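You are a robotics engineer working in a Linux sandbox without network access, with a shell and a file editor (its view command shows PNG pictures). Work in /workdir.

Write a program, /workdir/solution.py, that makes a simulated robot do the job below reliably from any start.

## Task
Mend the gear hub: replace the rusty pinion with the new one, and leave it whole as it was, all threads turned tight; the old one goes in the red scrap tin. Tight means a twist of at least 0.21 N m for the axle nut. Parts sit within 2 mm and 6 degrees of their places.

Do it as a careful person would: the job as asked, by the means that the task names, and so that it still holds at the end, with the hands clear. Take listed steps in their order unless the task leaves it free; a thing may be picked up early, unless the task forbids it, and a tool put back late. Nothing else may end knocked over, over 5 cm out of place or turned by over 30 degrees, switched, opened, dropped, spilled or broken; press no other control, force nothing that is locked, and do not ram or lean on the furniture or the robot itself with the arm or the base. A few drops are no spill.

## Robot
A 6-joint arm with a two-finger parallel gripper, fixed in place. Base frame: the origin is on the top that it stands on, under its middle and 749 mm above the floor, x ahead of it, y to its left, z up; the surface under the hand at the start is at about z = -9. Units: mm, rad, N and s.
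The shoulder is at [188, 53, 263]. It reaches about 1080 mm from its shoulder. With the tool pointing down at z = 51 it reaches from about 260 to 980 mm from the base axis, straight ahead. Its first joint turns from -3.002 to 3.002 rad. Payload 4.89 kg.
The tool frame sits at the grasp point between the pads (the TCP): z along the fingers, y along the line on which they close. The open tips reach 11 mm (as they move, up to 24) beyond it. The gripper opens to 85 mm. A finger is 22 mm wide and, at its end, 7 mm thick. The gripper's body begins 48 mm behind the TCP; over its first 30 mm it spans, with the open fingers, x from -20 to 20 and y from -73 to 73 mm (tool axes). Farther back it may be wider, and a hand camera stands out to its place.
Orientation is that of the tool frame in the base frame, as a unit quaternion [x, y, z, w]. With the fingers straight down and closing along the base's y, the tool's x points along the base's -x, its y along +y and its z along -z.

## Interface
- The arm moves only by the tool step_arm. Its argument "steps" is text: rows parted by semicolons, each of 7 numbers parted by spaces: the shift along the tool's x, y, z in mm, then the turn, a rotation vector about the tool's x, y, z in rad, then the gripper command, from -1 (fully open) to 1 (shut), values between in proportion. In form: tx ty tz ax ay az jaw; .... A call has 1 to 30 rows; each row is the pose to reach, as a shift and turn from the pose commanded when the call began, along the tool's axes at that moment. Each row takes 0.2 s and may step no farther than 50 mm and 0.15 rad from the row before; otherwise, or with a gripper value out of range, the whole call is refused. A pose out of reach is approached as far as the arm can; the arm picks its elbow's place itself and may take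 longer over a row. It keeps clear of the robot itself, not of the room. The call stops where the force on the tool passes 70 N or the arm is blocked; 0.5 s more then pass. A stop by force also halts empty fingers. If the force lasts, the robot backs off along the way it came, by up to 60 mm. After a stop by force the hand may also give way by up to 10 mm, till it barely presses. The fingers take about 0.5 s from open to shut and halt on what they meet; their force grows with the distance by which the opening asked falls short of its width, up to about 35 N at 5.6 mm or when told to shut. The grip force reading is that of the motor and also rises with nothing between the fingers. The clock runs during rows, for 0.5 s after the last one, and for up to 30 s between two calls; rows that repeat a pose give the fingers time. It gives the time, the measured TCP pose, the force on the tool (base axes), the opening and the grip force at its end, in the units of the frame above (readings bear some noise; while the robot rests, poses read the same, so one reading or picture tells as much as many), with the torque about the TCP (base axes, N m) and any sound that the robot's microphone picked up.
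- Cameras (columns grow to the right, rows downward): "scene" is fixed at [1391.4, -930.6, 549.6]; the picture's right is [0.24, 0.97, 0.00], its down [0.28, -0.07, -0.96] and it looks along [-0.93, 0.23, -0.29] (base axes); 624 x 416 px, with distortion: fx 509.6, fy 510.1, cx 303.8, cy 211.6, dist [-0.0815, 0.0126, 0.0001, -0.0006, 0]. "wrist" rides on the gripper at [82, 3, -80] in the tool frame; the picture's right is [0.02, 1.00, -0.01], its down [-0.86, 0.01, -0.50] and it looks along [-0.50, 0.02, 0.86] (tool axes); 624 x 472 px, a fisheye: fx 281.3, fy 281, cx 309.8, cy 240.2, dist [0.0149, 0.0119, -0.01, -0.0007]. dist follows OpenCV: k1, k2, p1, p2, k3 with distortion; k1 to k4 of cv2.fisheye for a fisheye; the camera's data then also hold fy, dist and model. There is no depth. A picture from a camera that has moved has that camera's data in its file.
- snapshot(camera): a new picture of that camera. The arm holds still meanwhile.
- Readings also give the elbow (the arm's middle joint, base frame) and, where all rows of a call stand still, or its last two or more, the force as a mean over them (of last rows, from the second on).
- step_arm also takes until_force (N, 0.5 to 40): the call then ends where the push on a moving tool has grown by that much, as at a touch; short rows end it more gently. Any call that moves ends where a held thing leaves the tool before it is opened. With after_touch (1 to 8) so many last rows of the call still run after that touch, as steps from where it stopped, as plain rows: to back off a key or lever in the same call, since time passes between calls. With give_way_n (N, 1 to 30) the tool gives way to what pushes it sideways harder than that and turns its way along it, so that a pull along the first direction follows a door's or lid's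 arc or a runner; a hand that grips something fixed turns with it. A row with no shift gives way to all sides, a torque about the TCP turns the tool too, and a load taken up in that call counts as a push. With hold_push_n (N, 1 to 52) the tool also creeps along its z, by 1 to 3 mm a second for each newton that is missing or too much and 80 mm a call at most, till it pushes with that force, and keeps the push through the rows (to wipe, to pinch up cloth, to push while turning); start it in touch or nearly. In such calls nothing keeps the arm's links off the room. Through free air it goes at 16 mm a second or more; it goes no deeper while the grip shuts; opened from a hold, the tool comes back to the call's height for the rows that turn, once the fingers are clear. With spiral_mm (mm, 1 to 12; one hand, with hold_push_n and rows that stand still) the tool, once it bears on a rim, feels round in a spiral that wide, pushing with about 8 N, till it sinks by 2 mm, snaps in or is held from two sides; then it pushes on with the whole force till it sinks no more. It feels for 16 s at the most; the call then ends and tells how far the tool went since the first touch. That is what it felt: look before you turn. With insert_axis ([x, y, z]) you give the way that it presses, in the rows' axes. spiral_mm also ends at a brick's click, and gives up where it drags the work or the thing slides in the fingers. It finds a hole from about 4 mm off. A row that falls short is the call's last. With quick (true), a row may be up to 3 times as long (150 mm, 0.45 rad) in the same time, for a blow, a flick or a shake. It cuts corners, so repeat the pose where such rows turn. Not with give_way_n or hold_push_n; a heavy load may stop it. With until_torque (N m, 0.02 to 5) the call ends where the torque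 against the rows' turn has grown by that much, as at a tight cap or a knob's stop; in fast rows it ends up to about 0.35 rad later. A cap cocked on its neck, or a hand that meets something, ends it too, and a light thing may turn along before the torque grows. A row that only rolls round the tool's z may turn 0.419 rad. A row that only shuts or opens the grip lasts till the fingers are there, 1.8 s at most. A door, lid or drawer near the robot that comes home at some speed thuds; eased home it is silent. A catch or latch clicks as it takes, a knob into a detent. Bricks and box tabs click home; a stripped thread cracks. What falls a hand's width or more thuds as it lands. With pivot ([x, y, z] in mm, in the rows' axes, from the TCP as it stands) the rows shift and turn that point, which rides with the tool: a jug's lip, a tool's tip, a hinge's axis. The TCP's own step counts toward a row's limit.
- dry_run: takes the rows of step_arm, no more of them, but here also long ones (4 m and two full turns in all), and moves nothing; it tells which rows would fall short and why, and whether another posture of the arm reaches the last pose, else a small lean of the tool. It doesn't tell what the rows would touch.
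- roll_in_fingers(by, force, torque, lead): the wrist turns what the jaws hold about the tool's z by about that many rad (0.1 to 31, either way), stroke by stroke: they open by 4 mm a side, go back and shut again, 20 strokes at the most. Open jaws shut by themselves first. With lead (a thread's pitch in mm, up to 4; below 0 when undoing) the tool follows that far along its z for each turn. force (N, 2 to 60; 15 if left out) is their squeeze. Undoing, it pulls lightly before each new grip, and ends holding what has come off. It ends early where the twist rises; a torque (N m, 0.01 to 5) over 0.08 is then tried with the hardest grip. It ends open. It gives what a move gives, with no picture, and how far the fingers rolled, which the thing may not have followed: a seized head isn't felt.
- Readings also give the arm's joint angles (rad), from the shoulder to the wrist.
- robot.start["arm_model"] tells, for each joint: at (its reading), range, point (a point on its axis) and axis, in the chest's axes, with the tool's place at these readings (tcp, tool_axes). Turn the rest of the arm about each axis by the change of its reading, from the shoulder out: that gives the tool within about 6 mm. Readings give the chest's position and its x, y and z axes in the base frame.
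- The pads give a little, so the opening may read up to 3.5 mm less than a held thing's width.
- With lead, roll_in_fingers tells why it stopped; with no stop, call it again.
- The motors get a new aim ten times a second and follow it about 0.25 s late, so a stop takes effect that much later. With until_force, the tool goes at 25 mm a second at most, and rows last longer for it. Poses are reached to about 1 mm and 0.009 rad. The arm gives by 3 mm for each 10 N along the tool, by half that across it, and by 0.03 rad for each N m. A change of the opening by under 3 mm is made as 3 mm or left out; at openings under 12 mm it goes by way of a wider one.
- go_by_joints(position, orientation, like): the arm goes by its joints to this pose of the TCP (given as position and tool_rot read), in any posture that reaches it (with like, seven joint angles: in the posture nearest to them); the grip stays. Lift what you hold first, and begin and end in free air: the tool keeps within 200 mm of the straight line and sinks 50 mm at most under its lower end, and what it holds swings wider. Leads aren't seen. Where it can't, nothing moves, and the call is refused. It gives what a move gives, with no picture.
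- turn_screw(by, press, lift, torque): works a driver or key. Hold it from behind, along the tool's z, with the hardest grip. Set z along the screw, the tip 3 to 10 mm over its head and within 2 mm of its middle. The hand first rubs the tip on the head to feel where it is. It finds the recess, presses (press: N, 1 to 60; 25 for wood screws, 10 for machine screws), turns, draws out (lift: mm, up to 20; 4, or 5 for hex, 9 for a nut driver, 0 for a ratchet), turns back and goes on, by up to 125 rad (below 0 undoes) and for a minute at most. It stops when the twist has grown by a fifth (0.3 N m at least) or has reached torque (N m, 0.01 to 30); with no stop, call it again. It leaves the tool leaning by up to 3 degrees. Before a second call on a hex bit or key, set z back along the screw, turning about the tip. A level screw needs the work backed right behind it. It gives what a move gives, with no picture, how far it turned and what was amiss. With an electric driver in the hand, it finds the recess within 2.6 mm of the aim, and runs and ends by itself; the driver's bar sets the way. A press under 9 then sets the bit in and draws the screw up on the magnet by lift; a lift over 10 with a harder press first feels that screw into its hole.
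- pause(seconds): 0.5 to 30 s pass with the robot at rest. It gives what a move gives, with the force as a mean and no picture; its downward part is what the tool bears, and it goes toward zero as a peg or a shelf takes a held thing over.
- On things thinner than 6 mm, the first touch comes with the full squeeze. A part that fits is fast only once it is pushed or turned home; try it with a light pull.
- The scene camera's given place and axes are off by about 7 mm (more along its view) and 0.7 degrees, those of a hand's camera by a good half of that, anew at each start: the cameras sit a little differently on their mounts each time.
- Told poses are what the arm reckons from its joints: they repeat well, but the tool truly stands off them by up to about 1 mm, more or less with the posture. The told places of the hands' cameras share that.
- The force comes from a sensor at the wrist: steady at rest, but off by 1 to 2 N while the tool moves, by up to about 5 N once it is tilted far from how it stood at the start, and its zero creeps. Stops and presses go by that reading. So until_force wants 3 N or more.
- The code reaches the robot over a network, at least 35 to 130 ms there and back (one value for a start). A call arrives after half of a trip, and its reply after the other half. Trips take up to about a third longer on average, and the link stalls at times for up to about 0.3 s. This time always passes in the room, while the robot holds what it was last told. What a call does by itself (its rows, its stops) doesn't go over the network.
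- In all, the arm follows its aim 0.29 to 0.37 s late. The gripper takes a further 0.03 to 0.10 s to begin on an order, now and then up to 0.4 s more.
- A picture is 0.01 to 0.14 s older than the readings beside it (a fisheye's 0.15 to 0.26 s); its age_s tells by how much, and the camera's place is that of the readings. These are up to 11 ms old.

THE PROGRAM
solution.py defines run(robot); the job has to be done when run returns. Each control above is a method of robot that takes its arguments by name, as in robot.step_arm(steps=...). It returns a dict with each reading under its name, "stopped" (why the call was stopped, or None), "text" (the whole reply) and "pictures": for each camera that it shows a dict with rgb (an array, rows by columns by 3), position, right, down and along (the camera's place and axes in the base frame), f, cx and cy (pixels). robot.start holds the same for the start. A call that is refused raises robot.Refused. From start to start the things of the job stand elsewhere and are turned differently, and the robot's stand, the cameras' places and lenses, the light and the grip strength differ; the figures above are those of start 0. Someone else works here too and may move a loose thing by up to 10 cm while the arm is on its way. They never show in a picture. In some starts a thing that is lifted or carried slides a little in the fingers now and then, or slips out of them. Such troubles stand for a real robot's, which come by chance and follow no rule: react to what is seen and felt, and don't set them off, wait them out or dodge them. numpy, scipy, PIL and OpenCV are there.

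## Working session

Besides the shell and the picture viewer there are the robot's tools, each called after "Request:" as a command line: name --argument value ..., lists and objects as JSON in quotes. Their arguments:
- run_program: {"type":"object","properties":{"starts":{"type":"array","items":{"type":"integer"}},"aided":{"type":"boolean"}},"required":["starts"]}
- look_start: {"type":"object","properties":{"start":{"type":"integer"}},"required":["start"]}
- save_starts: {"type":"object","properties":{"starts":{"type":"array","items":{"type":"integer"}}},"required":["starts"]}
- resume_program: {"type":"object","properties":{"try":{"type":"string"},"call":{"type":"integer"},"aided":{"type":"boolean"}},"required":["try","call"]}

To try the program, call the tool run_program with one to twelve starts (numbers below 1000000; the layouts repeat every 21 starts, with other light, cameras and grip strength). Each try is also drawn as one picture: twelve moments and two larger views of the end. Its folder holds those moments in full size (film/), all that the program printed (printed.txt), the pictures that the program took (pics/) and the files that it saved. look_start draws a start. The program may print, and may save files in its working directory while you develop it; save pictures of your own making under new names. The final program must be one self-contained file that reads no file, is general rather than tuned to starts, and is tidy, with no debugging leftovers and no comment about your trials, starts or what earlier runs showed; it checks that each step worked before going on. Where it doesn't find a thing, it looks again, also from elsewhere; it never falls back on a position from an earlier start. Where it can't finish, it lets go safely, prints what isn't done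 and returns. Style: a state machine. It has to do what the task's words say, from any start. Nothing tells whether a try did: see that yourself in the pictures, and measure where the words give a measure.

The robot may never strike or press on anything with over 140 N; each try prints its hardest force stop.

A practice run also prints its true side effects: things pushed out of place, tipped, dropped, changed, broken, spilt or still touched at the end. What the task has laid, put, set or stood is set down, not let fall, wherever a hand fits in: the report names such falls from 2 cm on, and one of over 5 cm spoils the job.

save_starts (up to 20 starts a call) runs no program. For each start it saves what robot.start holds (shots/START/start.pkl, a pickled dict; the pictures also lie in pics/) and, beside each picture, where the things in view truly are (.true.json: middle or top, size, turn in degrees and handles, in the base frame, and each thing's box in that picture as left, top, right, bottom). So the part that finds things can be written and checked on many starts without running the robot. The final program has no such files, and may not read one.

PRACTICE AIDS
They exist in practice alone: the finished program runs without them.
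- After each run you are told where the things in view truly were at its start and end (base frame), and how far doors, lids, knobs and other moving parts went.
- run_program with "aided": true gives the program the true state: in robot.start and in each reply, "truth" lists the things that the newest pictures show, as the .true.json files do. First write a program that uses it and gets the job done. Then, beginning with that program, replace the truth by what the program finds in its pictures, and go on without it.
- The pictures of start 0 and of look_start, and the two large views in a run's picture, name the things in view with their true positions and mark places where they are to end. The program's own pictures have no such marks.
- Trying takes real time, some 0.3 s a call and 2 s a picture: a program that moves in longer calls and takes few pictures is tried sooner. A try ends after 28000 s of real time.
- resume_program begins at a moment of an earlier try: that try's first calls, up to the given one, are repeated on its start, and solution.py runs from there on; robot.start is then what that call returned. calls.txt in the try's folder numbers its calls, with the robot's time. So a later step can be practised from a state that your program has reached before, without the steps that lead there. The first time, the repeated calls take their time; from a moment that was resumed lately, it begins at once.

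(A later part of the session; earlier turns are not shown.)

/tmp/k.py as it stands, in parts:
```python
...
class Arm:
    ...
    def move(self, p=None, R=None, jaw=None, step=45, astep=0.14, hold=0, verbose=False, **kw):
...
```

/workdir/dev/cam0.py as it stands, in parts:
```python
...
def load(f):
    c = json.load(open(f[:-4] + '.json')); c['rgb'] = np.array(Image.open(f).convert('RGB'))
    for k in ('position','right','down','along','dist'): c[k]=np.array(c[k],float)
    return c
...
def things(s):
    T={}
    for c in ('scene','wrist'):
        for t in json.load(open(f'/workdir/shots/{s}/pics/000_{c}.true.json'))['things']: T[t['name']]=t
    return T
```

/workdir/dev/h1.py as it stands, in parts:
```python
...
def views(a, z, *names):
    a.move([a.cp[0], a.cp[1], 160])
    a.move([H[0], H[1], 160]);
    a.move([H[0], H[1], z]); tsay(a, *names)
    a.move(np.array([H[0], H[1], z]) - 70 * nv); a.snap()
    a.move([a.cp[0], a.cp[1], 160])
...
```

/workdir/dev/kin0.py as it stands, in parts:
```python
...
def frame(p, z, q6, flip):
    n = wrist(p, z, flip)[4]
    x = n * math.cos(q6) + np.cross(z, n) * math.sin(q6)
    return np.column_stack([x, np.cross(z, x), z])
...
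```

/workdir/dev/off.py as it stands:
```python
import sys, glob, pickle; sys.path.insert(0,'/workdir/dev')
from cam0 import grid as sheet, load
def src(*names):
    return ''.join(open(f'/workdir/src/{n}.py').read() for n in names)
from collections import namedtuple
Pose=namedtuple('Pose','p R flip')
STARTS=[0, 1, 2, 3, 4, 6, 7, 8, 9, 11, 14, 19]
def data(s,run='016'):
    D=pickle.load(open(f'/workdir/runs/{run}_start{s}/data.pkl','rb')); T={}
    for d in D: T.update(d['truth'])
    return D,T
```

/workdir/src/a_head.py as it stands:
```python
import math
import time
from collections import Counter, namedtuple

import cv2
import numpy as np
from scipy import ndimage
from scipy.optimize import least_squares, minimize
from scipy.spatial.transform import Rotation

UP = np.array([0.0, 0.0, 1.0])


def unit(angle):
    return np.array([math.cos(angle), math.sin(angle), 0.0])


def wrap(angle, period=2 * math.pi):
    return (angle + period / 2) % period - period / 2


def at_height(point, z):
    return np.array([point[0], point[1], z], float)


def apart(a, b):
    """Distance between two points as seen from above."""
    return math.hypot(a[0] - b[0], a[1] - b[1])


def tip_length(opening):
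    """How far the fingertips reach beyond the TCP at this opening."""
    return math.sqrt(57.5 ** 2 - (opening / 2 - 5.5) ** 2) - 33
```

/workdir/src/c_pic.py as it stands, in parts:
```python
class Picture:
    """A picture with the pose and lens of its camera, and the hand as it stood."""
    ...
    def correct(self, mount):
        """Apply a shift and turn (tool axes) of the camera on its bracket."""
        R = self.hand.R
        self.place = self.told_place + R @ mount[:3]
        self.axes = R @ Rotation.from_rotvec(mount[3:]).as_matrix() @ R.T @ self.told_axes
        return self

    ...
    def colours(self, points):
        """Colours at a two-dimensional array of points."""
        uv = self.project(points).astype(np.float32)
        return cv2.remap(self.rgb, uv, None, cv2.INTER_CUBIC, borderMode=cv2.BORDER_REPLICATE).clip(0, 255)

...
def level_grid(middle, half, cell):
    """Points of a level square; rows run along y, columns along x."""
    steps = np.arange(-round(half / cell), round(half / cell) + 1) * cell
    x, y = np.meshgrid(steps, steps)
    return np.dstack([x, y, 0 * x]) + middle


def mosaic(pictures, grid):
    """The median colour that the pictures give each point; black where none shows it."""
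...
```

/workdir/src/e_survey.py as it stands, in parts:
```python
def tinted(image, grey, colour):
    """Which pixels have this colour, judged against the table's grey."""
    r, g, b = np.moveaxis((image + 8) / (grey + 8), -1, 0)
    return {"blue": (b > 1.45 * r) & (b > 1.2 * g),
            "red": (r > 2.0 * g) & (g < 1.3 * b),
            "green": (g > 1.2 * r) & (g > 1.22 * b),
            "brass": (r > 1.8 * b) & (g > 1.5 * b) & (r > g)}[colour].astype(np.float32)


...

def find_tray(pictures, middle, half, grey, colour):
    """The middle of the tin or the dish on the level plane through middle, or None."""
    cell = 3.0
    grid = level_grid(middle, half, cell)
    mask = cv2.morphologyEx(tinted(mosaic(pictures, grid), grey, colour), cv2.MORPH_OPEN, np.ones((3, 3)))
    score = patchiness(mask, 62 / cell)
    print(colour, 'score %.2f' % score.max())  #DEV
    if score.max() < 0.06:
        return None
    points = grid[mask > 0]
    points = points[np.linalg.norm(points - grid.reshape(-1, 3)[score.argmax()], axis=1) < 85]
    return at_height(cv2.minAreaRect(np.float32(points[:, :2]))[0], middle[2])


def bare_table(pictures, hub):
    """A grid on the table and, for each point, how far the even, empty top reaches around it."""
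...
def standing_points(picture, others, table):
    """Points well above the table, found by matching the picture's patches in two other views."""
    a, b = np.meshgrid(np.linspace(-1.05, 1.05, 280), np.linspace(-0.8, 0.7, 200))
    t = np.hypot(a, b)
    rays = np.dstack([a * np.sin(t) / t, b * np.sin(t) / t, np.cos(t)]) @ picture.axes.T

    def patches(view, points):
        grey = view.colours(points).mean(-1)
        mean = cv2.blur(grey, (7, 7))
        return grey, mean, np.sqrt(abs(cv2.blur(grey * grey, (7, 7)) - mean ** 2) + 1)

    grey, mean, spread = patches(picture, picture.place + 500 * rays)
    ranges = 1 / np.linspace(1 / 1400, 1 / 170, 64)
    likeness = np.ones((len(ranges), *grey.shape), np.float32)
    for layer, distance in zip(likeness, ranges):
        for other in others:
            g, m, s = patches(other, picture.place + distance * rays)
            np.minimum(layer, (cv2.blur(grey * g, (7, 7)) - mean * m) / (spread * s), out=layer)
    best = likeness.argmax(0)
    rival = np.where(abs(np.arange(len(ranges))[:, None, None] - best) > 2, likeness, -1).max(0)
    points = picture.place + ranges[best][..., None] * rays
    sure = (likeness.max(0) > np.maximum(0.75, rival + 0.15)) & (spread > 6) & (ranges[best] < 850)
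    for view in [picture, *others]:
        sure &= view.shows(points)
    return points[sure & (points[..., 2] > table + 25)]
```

View /tmp/a.png

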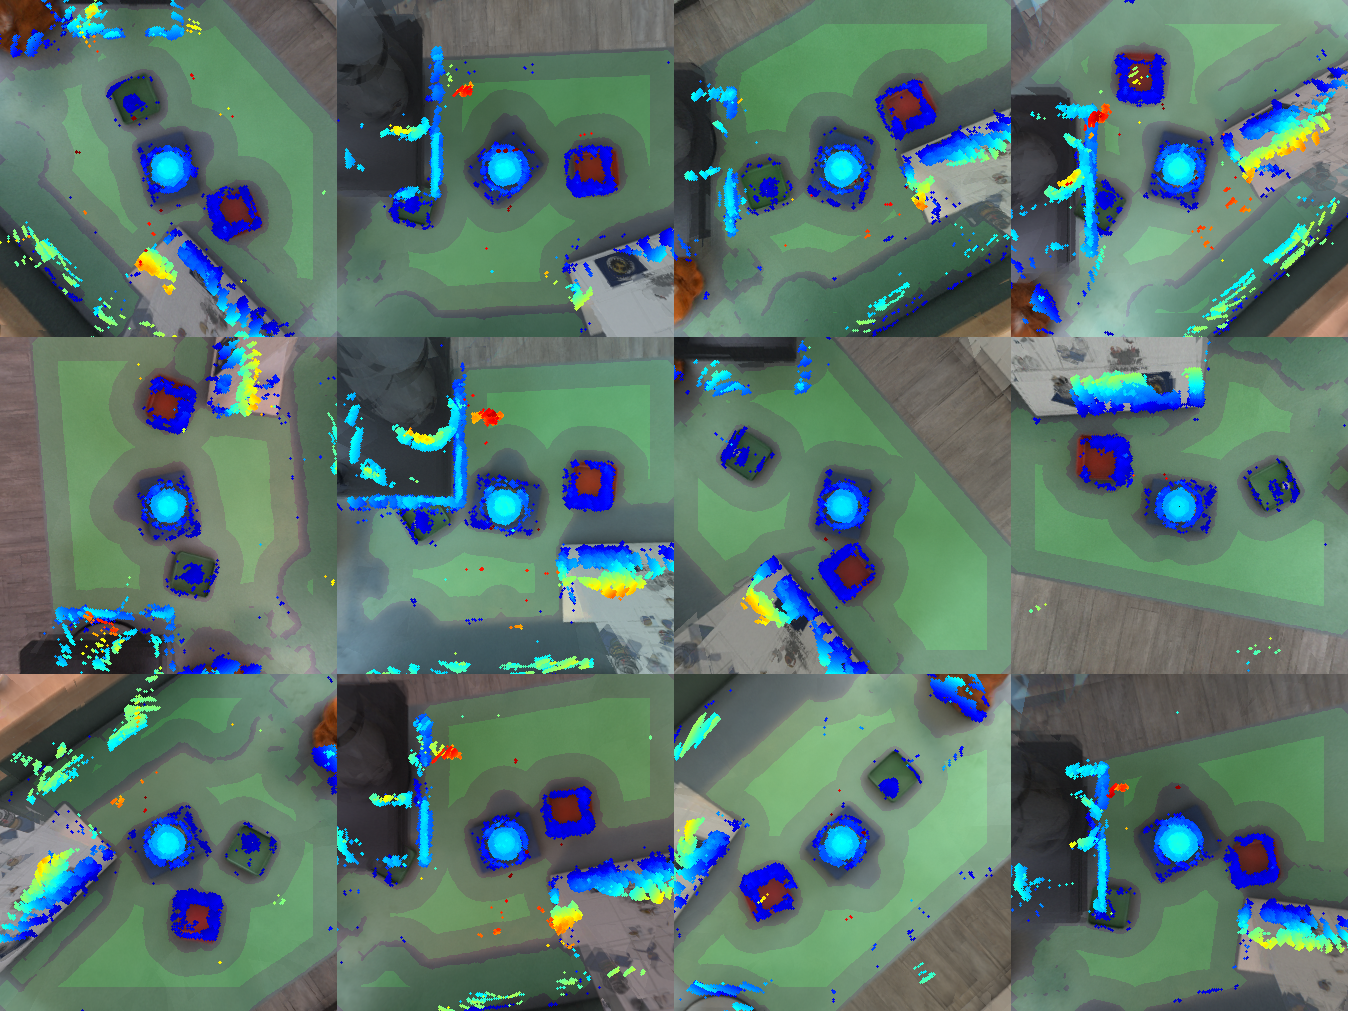

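```bash
cd /workdir/dev; cat > /tmp/t.py <<'E'
exec(open('/workdir/dev/off.py').read()); exec(src('a_head','c_pic','d_match','e_survey'))
from cam0 import things
np.set_printoptions(suppress=True,precision=2,linewidth=200)
C=pickle.load(open('/tmp/C.pkl','rb')); PT=pickle.load(open('/tmp/PT.pkl','rb'))
for s in STARTS:
    D,T=data(s); T.update({k:v for k,v in things(s).items() if k not in T})
    if s==19: T['leaflet']=things(40).get('leaflet') or things(61).get('leaflet')
    h=T['hub holder']; hub=at_height(h['centre'],h['foot_top_z'][0])
    P=[Picture(d['cam'],Pose(d['p'],d['R'],1),d['w']).correct(C[s][0]) for d in D if d['tag']=='survey']
    grey=np.median(mosaic(P,level_grid(hub,220,10)).reshape(-1,3),0)
    o=[]
    for n in ('red scrap tin','orange t-shirt','green spares dish'):
        c=(mosaic(P,level_grid(np.array(T[n]['centre']),30,3)).reshape(-1,3)+8)/(grey+8); o.append(np.median(c[:,:2]/c[:,1:],0))
    print(s,grey.round(),*o,end=' ')
    if 'leaflet' not in T: print(); continue
    L=T['leaflet']; u=unit(math.radians(L['yaw'])); b=np.cross(UP,u); d=PT[s]-at_height(L['centre'],hub[2])
    q=np.c_[d@u,d@b,d[:,2]]; q=q[(abs(q[:,0])<230)&(abs(q[:,1])<110)&(q[:,2]>45)]
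    f=least_squares(lambda v:v[0]+v[1]*q[:,2]-q[:,1],[-90,.6],loss='cauchy',f_scale=4)
    i=abs(f.fun)<10
    print(L['size'],f.x,len(q),i.sum(),np.percentile(q[i,0],[1,99]).round())
E
python3 /tmp/t.py
```

```text
0 [ 97. 100. 107.] [2.38 1.08] [1.82 1.86] [0.71 1.48] [396.0, 182.0, 250.0] [-94.07   0.58] 3723 3309 [-155.  207.]
1 [78. 84. 85.] [2.63 1.42] [1.99 2.03] [0.73 1.31] 
2 [89. 98. 95.] [2.57 1.06] [2.02 2.03] [0.66 1.56] [402.0, 184.0, 254.0] [-95.45   0.58] 3936 3508 [-109.  209.]
3 [109. 116. 119.] [2.38 1.08] [1.76 1.45] [0.78 1.33] [408.0, 187.0, 258.0] [-95.22   0.56] 5163 4745 [-83. 207.]
4 [108.  99. 100.] [2.39 1.34] [1.96 1.74] [0.75 1.37] 
6 [ 94. 106. 105.] [2.54 1.44] [1.81 1.58] [0.72 1.34] [419.0, 192.0, 265.0] [-97.13   0.55] 5060 4538 [-95. 213.]
7 [92. 99. 96.] [2.45 1.04] [1.96 2.15] [0.72 1.3 ] [415.0, 190.0, 262.0] [-98.87   0.57] 4748 3728 [-199.  214.]
8 [ 97. 105. 105.] [2.69 1.26] [2.16 1.61] [0.71 1.45] [401.0, 184.0, 253.0] [-96.15   0.57] 4074 2998 [-99. 218.]
9 [93. 93. 92.] [2.73 0.95] [1.76 1.78] [0.72 1.3 ] [407.0, 187.0, 257.0] [-95.03   0.56] 3864 3342 [-131.  193.]
11 [92. 85. 85.] [2.38 1.37] [1.86 2.  ] [0.98 0.97] [402.0, 184.0, 254.0] [-97.73   0.61] 5836 5072 [-134.  211.]
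14 [121. 129. 122.] [2.51 0.95] [1.84 1.62] [0.76 1.33] [410.0, 188.0, 259.0] [-100.87    0.59] 2009 1534 [-62. 160.]
19 [75. 76. 77.] [2.16 1.16] [1.84 1.47] [0.73 1.4 ] [393.0, 180.0, 248.0] [-90.67   0.56] 3201 2798 [-112.  203.]
```

```bash
cd /workdir/dev; cat > /tmp/t.py <<'E'
exec(open('/workdir/dev/off.py').read()); exec(src('a_head','c_pic','d_match'))
from cam0 import things
T=things(10); h=T['hub holder']; s=h['size'][0]/150; hub=at_height(h['centre'],h['foot_top_z'][0]); print(s,hub)
ims=[]
for f,zs in (('007_start10/pics/085',(90,101)),('007_start10/pics/109',(63,82)),('008_start10/pics/137',(60,74)),('008_start10/pics/161',(37,53))):
    p=Picture(load('/workdir/runs/'+f+'_wrist.png'))
    for z in zs:
        i=np.ascontiguousarray(p.colours(level_grid(hub+UP*z*s,50*s,.25*s))[::-1].astype(np.uint8))
        for k in range(0,401,40): i[k,195:206]=(0,255,0); i[195:206,k]=(0,255,0)
        ims.append(i)
sheet(ims,4,'/tmp/a.png')
E
python3 /tmp/t.py
```

```text
1.0 [ 431. -279.   -8.]
```

View /tmp/a.png

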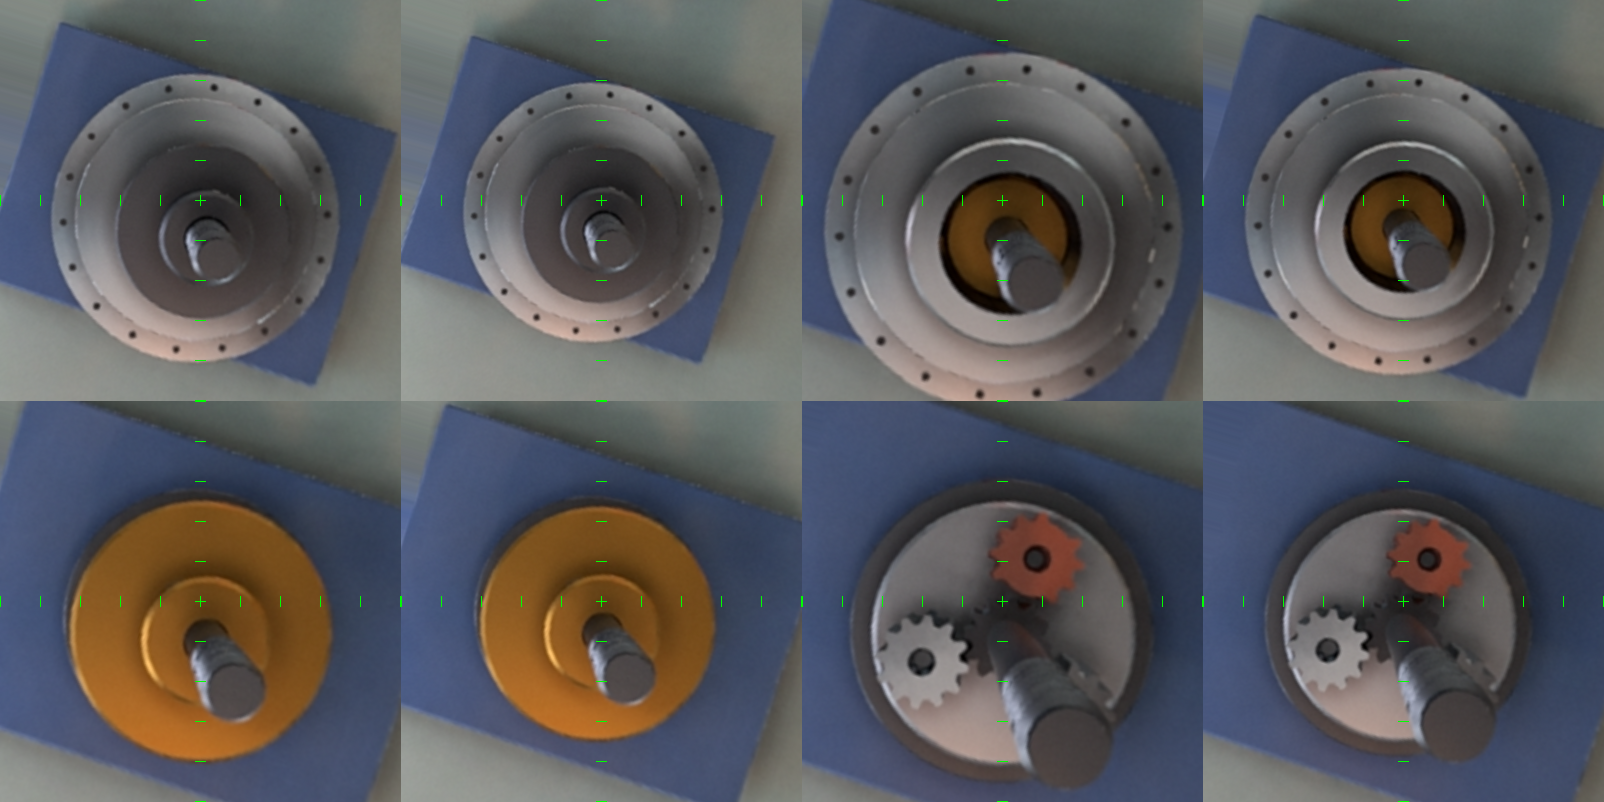

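```bash
cd /workdir/src; cat > b_kin.py <<'E'
Pose = namedtuple("Pose", "p R flip")  # flip: +1 or -1, the side to which the wrist is bent

COLUMN = np.array([60.0, 0.0, 263.0])
SIDE, UPPER_ARM, FOREARM, WRIST, HAND = 134.0, 425.0, 392.0, 100.0, 242.0
JOINT_RANGE = np.array([[-2.9, -1.6, 0.15, -1.12, -2.9, -3.1], [2.9, 1.9, 2.78, 4.7, 2.9, 3.1]])
STAND_PLATE = np.array([[-125.0, -206.0, 62.0], [141.0, 123.0, 100.0]])
STAND_POLE = np.array([-87.0, -168.0])
HAND_BALLS = np.array([[0, 0, -242, 60], [0, 0, -160, 48], [0, 0, -104, 58], [84, 3, -102, 26],
                       [0, 45, -62, 32], [0, -45, -62, 32], [0, 20, 7, 25], [0, -20, 7, 25.0]])


def facing(heading, lean=0.0):
    """Tool down with the camera on the side of heading; a lean over 0 tips its rear that way."""
    return Rotation.from_euler("ZYX", [heading, lean, math.pi]).as_matrix()


def heading_of(R):
    return math.atan2(R[1, 1], R[0, 1]) + math.pi / 2


def shifted(pose, by):
    return pose._replace(p=pose.p + by)


def rolled(pose, angle):
    return pose._replace(R=pose.R @ Rotation.from_rotvec(angle * UP).as_matrix())


def wrist_frame(p, z, flip):
    """Joints 1 and 5, the wrist's middle from the column and the axis of joint 5."""
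    middle = p - HAND * z - COLUMN
    q1 = math.atan2(middle[1], middle[0]) - math.asin(min(1, SIDE / math.hypot(*middle[:2])))
    left = unit(q1 + math.pi / 2)
    q5 = math.acos(z @ left) * flip
    return q1, q5, middle, np.cross(left, z) / math.sin(q5)


def with_roll(p, z, q6, flip):
    """The pose with this tool axis and this angle of the last joint."""
    x = wrist_frame(p, z, flip)[3]
    return rolled(Pose(p, np.column_stack([x, np.cross(z, x), z]), flip), q6)


def joints_of(pose):
    x, _, z = pose.R.T
    q1, q5, middle, axis = wrist_frame(pose.p, z, pose.flip)
    end = middle + WRIST * axis
    out, rise = end @ unit(q1), end[2]
    bend = (out ** 2 + rise ** 2 - UPPER_ARM ** 2 - FOREARM ** 2) / (2 * UPPER_ARM * FOREARM)
    q3 = math.acos(max(-1, min(1, bend)))
    q2 = math.atan2(out, rise) - math.atan2(FOREARM * math.sin(q3), UPPER_ARM + FOREARM * math.cos(q3))
    q4 = wrap(q2 + q3 - math.atan2(axis[2], -axis @ unit(q1)) - 1.8) + 1.8
    return np.array([q1, q2, q3, q4, q5, math.atan2(x @ np.cross(z, axis), x @ axis)])


def skeleton(q):
    """The shoulder's axis, the elbow, the forearm's end and the tool's pose at these joints."""
    ahead, left = unit(q[0]), unit(q[0] + math.pi / 2)

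    def pitched(angle):
        return ahead * math.sin(angle) + UP * math.cos(angle)

    elbow = COLUMN + UPPER_ARM * pitched(q[1])
    end = elbow + FOREARM * pitched(q[1] + q[2])
    axis = pitched(q[1] + q[2] - q[3] - math.pi / 2)
    z = left * math.cos(q[4]) + np.cross(axis, left) * math.sin(q[4])
    tool = Pose(end + SIDE * left - WRIST * axis + HAND * z,
                np.column_stack([axis, np.cross(z, axis), z]), np.sign(q[4]))
    return left, elbow, end, rolled(tool, q[5])


def to_segment(points, a, b):
    t = np.clip((points - a) @ (b - a) / ((b - a) @ (b - a)), 0, 1)
    return np.linalg.norm(points - a - np.outer(t, b - a), axis=1)


def to_stand(points):
    """Distances to the robot's plate and column."""
    plate = np.linalg.norm(points - points.clip(*STAND_PLATE), axis=1)
    return np.minimum(plate, to_segment(points, at_height(COLUMN, 100), COLUMN + 8 * UP) - 78)


class Surroundings:
    """What the arm has to keep clear of."""

    def __init__(self):
        self.table = 0.0
        self.fixed = None
        self.posts = {}  # name: (foot, radius, height) of each upright thing on the table

    def room(self, q, ignoring=(), load=()):
        """The least clearance in mm at these joints; load holds points carried in the tool's frame."""
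        left, elbow, end, tool = skeleton(q)
        hand, girth = tool.p + HAND_BALLS[:, :3] @ tool.R.T, HAND_BALLS[:, 3]
        forearm = np.linspace(elbow, end, 6)
        gaps = [400 * (q - JOINT_RANGE[0]), 400 * (JOINT_RANGE[1] - q),
                to_stand(hand) - girth, to_stand(end[None]) - 69,
                to_segment(hand, COLUMN, COLUMN + 142 * left) - 76 - girth,
                to_segment(hand, COLUMN + 138 * left, elbow + 138 * left) - 55 - girth,
                np.linalg.norm(hand[:, :2] - STAND_POLE, axis=1) - 50 - girth,
                np.linalg.norm(forearm[:, :2] - STAND_POLE, axis=1) - 86]
        bulk = np.vstack([hand[:-2], forearm[3:], end + SIDE * left])
        size = np.r_[girth[:-2], 50, 50, 70, 70]
        gaps.append(bulk[:, 2] - size - self.table)
        tips = tool.p + np.vstack([[0, 25, 12], [0, -25, 12], *load]) @ tool.R.T
        bulk, size = np.vstack([bulk, tips]), np.r_[size, 12, 12, np.zeros(len(load))]
        if self.fixed is not None:
            gaps.append(self.fixed.query(bulk, distance_upper_bound=170)[0] - size - 15)
        for name, (foot, radius, height) in self.posts.items():
            if name not in ignoring:
                beside = np.linalg.norm((bulk - foot)[:, :2], axis=1) - radius
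                above = bulk[:, 2] - foot[2] - height
                gaps.append(np.hypot(beside.clip(0), above.clip(0)) + np.maximum(beside, above).clip(None, 0) - size)
        return np.concatenate(gaps).min()


def sweep(start, goal):
    """Poses from start to goal, round the robot's column, each within a row of the one before."""
    def polar(pose):
        x, y, _ = pose.p - COLUMN
        return np.r_[math.hypot(x, y), math.atan2(y, x), pose.p[2], joints_of(pose)[5], pose.R[:, 2]]

    count = 1
    while True:
        poses = [with_roll(at_height(COLUMN + v[0] * unit(v[1]), v[2]), v[4:] / np.linalg.norm(v[4:]), v[3], goal.flip)
                 for v in np.linspace(polar(start), polar(goal), count + 1)]
        excess = max(max(np.linalg.norm(a.p - b.p) / 35, Rotation.from_matrix(a.R.T @ b.R).magnitude() / 0.14)
                     for a, b in zip(poses, poses[1:]))
        if excess <= 1 or count > 300:
            return poses[1:]
        count = math.ceil(count * excess)


def line(start, by, step):
    """Poses along a straight shift, step mm apart at most."""
    count = max(1, math.ceil(np.linalg.norm(by) / step))
    return [shifted(start, by * (k + 1) / count) for k in range(count)]


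E
cat > f_arm.py <<'E'
class Trouble(Exception):
    """A step didn't work."""


class Slipped(Trouble):
    """The held part has left the fingers."""


class Arm:
    """The robot's controls, in terms of poses in the base frame."""

    def __init__(self, robot):
        self.robot = robot
        self.mount = np.zeros(6)
        self.least_width = None
        self.read(robot.start)
        self.aim, self.opening = self.pose, self.width

    def read(self, reply):
        self.pose = Pose(np.array(reply["position"], float), Rotation.from_quat(reply["tool_rot"]).as_matrix(),
                         np.sign(reply["joint angles"][5]))
        self.roll = reply["joint angles"][6]
        self.lift = reply["wrist_force"][2]
        self.twist = reply["torque"][2]
        self.width = reply["width"]
        self.reply = reply  #DEV

    def rows(self, poses):
        """The poses as rows from the present aim; turns run on past half a circle."""
        rows, turn = [], np.zeros(3)
        for pose in poses:
            short = Rotation.from_matrix(self.aim.R.T @ pose.R).as_rotvec()
            long = short * (1 - 2 * math.pi / max(np.linalg.norm(short), 1e-12))
            turn = min(short, long, key=lambda v: np.linalg.norm(v - turn))
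            row = [*self.aim.R.T @ (pose.p - self.aim.p), *turn, max(-1, 1 - self.opening / 42.5)]
            rows.append(" ".join(f"{v:.4f}" for v in row))
        return ";".join(rows)

    def reaches(self, poses):
        return not self.robot.dry_run(steps=self.rows(poses)).get("would fall short")

    def follow(self, poses, **options):
        """Go through the poses; tell whether something stopped the move."""
        for first in range(0, len(poses), 30):
            part = poses[first:first + 30]
            reply = self.robot.step_arm(steps=self.rows(part), **options)
            self.read(reply)
            short = "out of reach" in reply["text"]
            stopped = bool(reply["stopped"])
            self.aim = self.pose if stopped or short or "hold_push_n" in options else part[-1]
            dev_move(self, len(part), options)  #DEV
            if self.least_width and (self.width < self.least_width or "left the tool" in (reply["stopped"] or "")):
                raise Slipped("the part left the fingers")
            if short:
                raise Trouble("a pose is out of reach")
            if stopped:
                return True
        return False

    def go(self, poses):
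        if self.follow(poses):
            raise Trouble("the arm met something on its way")

    def shift(self, by, step=20):
        self.go(line(self.aim, by, step))

    def probe(self, by, step=1.0, force=4):
        """A slow shift that ends at a touch; tell whether it did."""
        return self.follow(line(self.aim, by, step), until_force=force)

    def settle(self, goal):
        """Trim the aim until the tool truly stands at goal."""
        for _ in range(3):
            miss, slant = goal.p - self.pose.p, goal.R @ self.pose.R.T
            if np.linalg.norm(miss) < 0.25 and Rotation.from_matrix(slant).magnitude() < 0.003:
                break
            self.go([Pose(self.aim.p + miss, slant @ self.aim.R, goal.flip)])

    def open(self, width):
        self.least_width = None
        if abs(width - self.opening) > 0.5:
            self.opening = width
            self.go([self.aim])

    def shut(self, width):
        """Grip a thing of this width."""
        self.opening = 0
        self.go([self.aim])
        if abs(self.width - width) > 3.5:
            raise Trouble(f"the fingers closed to {self.width:.0f} mm, not to {width:.0f} mm")
        self.least_width = width - 7

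    def swing(self, goal):
        """Change the arm's posture."""
        reply = self.robot.go_by_joints(position=list(goal.p), orientation=list(Rotation.from_matrix(goal.R).as_quat()),
                                        like=list(np.insert(joints_of(goal), 2, 0)))
        self.read(reply)
        self.aim = self.pose
        dev_move(self, 0, 'swing')  #DEV
        if self.pose.flip != goal.flip:
            raise Trouble("the wrist didn't swing over")

    def picture(self):
        time.sleep(0.3)
        reply = self.robot.snapshot(camera="wrist")
        picture = Picture(reply["pictures"]["wrist"], self.pose, self.width).correct(self.mount)
        dev_picture(self, picture, reply)  #DEV
        return picture


E
python3 - <<'E'
import re
s=open('/workdir/src/e_survey.py').read()
s=s.replace('(r > 2.0 * g) & (g < 1.3 * b)','(r > 1.75 * g) & (r * b > 1.4 * g * g)')
s=s.replace('''    """The middle of the tin or the dish on the level plane through middle, or None."""''','''    """The corners of the tin or the dish on the level plane through middle, or None."""''')
s=s.replace('''def find_tray(pictures, middle, half, grey, colour):''','''def find_tray(pictures, middle, half, grey, colour, least):''')
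s=s.replace('''    if score.max() < 0.06:''','''    if score.max() < least:''')
s=s.replace('''    return at_height(cv2.minAreaRect(np.float32(points[:, :2]))[0], middle[2])''','''    return cv2.boxPoints(cv2.minAreaRect(np.float32(points[:, :2])))''')
s=s.replace('''    """Points well above the table, found by matching the picture's patches in two other views."""''','''    """Points well above the table and the area of each, from the picture's patches as two others see them."""''')
s=s.replace('''    return points[sure & (points[..., 2] > table + 25)]
''','''    sure &= points[..., 2] > table + 45
    return np.c_[points[sure], (0.0075 * ranges[best][sure]) ** 2]


def leaflet_face(points, hub):
    """Points all over the leaflet, a board that leans back by 30 degrees, from some points on it."""
    slope, width, height = math.tan(math.pi / 6), 420, 265
    x, y, h = (points - hub).T

    def board(angle):
        depth = x * math.cos(angle) + y * math.sin(angle) - slope * h
        votes, bins = np.histogram(depth, np.arange(-300, 700, 4))
        foot = bins[ndimage.gaussian_filter1d(votes * 1.0, 1.5).argmax()] + 2
        return np.exp(-((depth - foot) / 8) ** 2).sum(), angle, foot, abs(depth - foot) < 8

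    _, angle, foot, on = max(map(board, np.radians(np.arange(360))), key=lambda b: b[0])
    along = unit(angle + math.pi / 2)
    places = np.sort((points[on] - hub) @ along)
    places = max(np.split(places, np.flatnonzero(np.diff(places) > 40) + 1), key=len)
    print('leaflet', len(places), np.degrees(angle) - 90, foot, places[[0, -1]].round())  #DEV
    if len(places) < 60:
        return np.zeros((0, 3))
    away = np.sign(places.mean())
    near = np.percentile(places * away, 1) - 10
    return np.array([hub + (foot + slope * z) * unit(angle) + away * (near + w) * along + z * UP
                     for z in np.linspace(0, height, 18) for w in np.linspace(0, width, 24)])


def obstacles(pictures, hub):
    """A search tree of points that fill the leaflet and whatever else stands tall around the hub."""
    found = np.vstack([standing_points(pictures[k - 1], [pictures[k - 2], pictures[k]], hub[2])
                       for k in range(len(pictures))])
    cells, index = np.unique((found[:, :3] / 8).round() * 8, axis=0, return_inverse=True)
    area = np.bincount(index.ravel(), found[:, 3])
    backing = np.array([area[near].sum() for near in KDTree(cells).query_ball_point(cells, 25)])
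    foreign = (to_stand(cells) > 30) & (np.linalg.norm((cells - hub)[:, :2], axis=1) > 90)
    beyond_arm = np.linalg.norm((cells - COLUMN)[:, :2], axis=1) > 280
    tops = np.vstack([leaflet_face(cells[foreign & (backing > 100)], hub), cells[foreign & beyond_arm & (backing > 400)]])
    filled = [at_height(top, z) for top in tops for z in np.arange(top[2], hub[2], -20)]
    return KDTree(filled) if filled else None
''')
open('/workdir/src/e_survey.py','w').write(s)
s=open('/workdir/src/a_head.py').read()
s=s.replace('from scipy.spatial.transform','from scipy.spatial import KDTree\nfrom scipy.spatial.transform')
open('/workdir/src/a_head.py','w').write(s)
E
cd ../dev; cat > /tmp/t.py <<'E'
exec(open('/workdir/dev/off.py').read()); exec(src('a_head','b_kin','c_pic','d_match','e_survey'))
np.set_printoptions(suppress=True,precision=1,linewidth=200)
C=pickle.load(open('/tmp/C.pkl','rb')); ims=[]; PT={}
import io,contextlib
for s in STARTS:
  buf=io.StringIO()
  with contextlib.redirect_stdout(buf):
    D,T=data(s); pics=lambda tag:[Picture(d['cam'],Pose(d['p'],d['R'],1),d['w']) for d in D if d['tag']==tag]
    h=T['hub holder']; hub=at_height(h['centre'],h['foot_top_z'][0])
    err=lambda a,b: None if a is None else a.mean(0)-b[:2]
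    P=[p.correct(C[s][0]) for p in pics('survey')]
    grey=np.median(mosaic(P,level_grid(hub,220,10)).reshape(-1,3),0)
    print(err(find_tray(P,hub+18*UP,500,grey,'red',.3),T['red scrap tin']['centre']))
    g=level_grid(hub,600,3.6); m=mosaic(P,g)
    tree=obstacles(P,hub); pts=tree.data; PT[s]=(pts,bare_table(P,hub))
    m=np.ascontiguousarray(m.clip(0,255).astype(np.uint8))
    for p in pts[np.argsort(pts[:,2])]:
        u,v=((p-hub)[:2]/3.6+167).astype(int); c=cv2.applyColorMap(np.uint8([[np.clip(255-p[2]*.8,0,255)]]),cv2.COLORMAP_JET)[0,0]
        cv2.circle(m,(int(u),int(v)),1,tuple(int(x) for x in c),-1)
    if 'leaflet' in T:
        L=T['leaflet']; b=cv2.boxPoints((L['centre'][:2],L['size'][:2],L['yaw'])); cv2.polylines(m,[((b-hub[:2])/3.6+167).astype(np.int32)],True,(255,0,255),1)
    ims.append(m[::-1])
  print(s,buf.getvalue().replace('\n',' '))
sheet(ims,4,'/tmp/a.png'); pickle.dump(PT,open('/tmp/PT.pkl','wb'))
E
python3 /tmp/t.py
```

```text
0 red score 0.72 [ 0.7 -2. ] leaflet 544 135.0 82 [103. 493.] 
1 red score 0.71 [-0.9 -0.7] leaflet 89 201.0 278 [201. 388.] 
2 red score 0.73 [1.3 1.5] leaflet 561 203.0 22 [135. 484.] 
3 red score 0.74 [-1.5  1. ] leaflet 726 211.0 -22 [123. 497.] 
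4 red score 0.71 [-1.  1.] leaflet 388 265.0 74 [228. 614.] 
6 red score 0.74 [-0.1  1. ] leaflet 692 180.0 90 [130. 498.] 
7 red score 0.67 [ 0.8 -0.6] leaflet 654 129.00000000000003 206 [-13. 430.] 
8 red score 0.80 [0. 2.] leaflet 608 3.0 234 [-77. 254.] 
9 red score 0.73 [ 0.3 -0.8] leaflet 643 45.0 62 [103. 471.] 
11 red score 0.71 [ 0.8 -0.6] leaflet 766 191.0 98 [ 78. 469.] 
14 red score 0.74 [-0.4 -0.6] leaflet 365 57.0 230 [138. 375.] 
19 red score 0.73 [0.2 0. ] leaflet 600 173.0 114 [167. 518.] 
```

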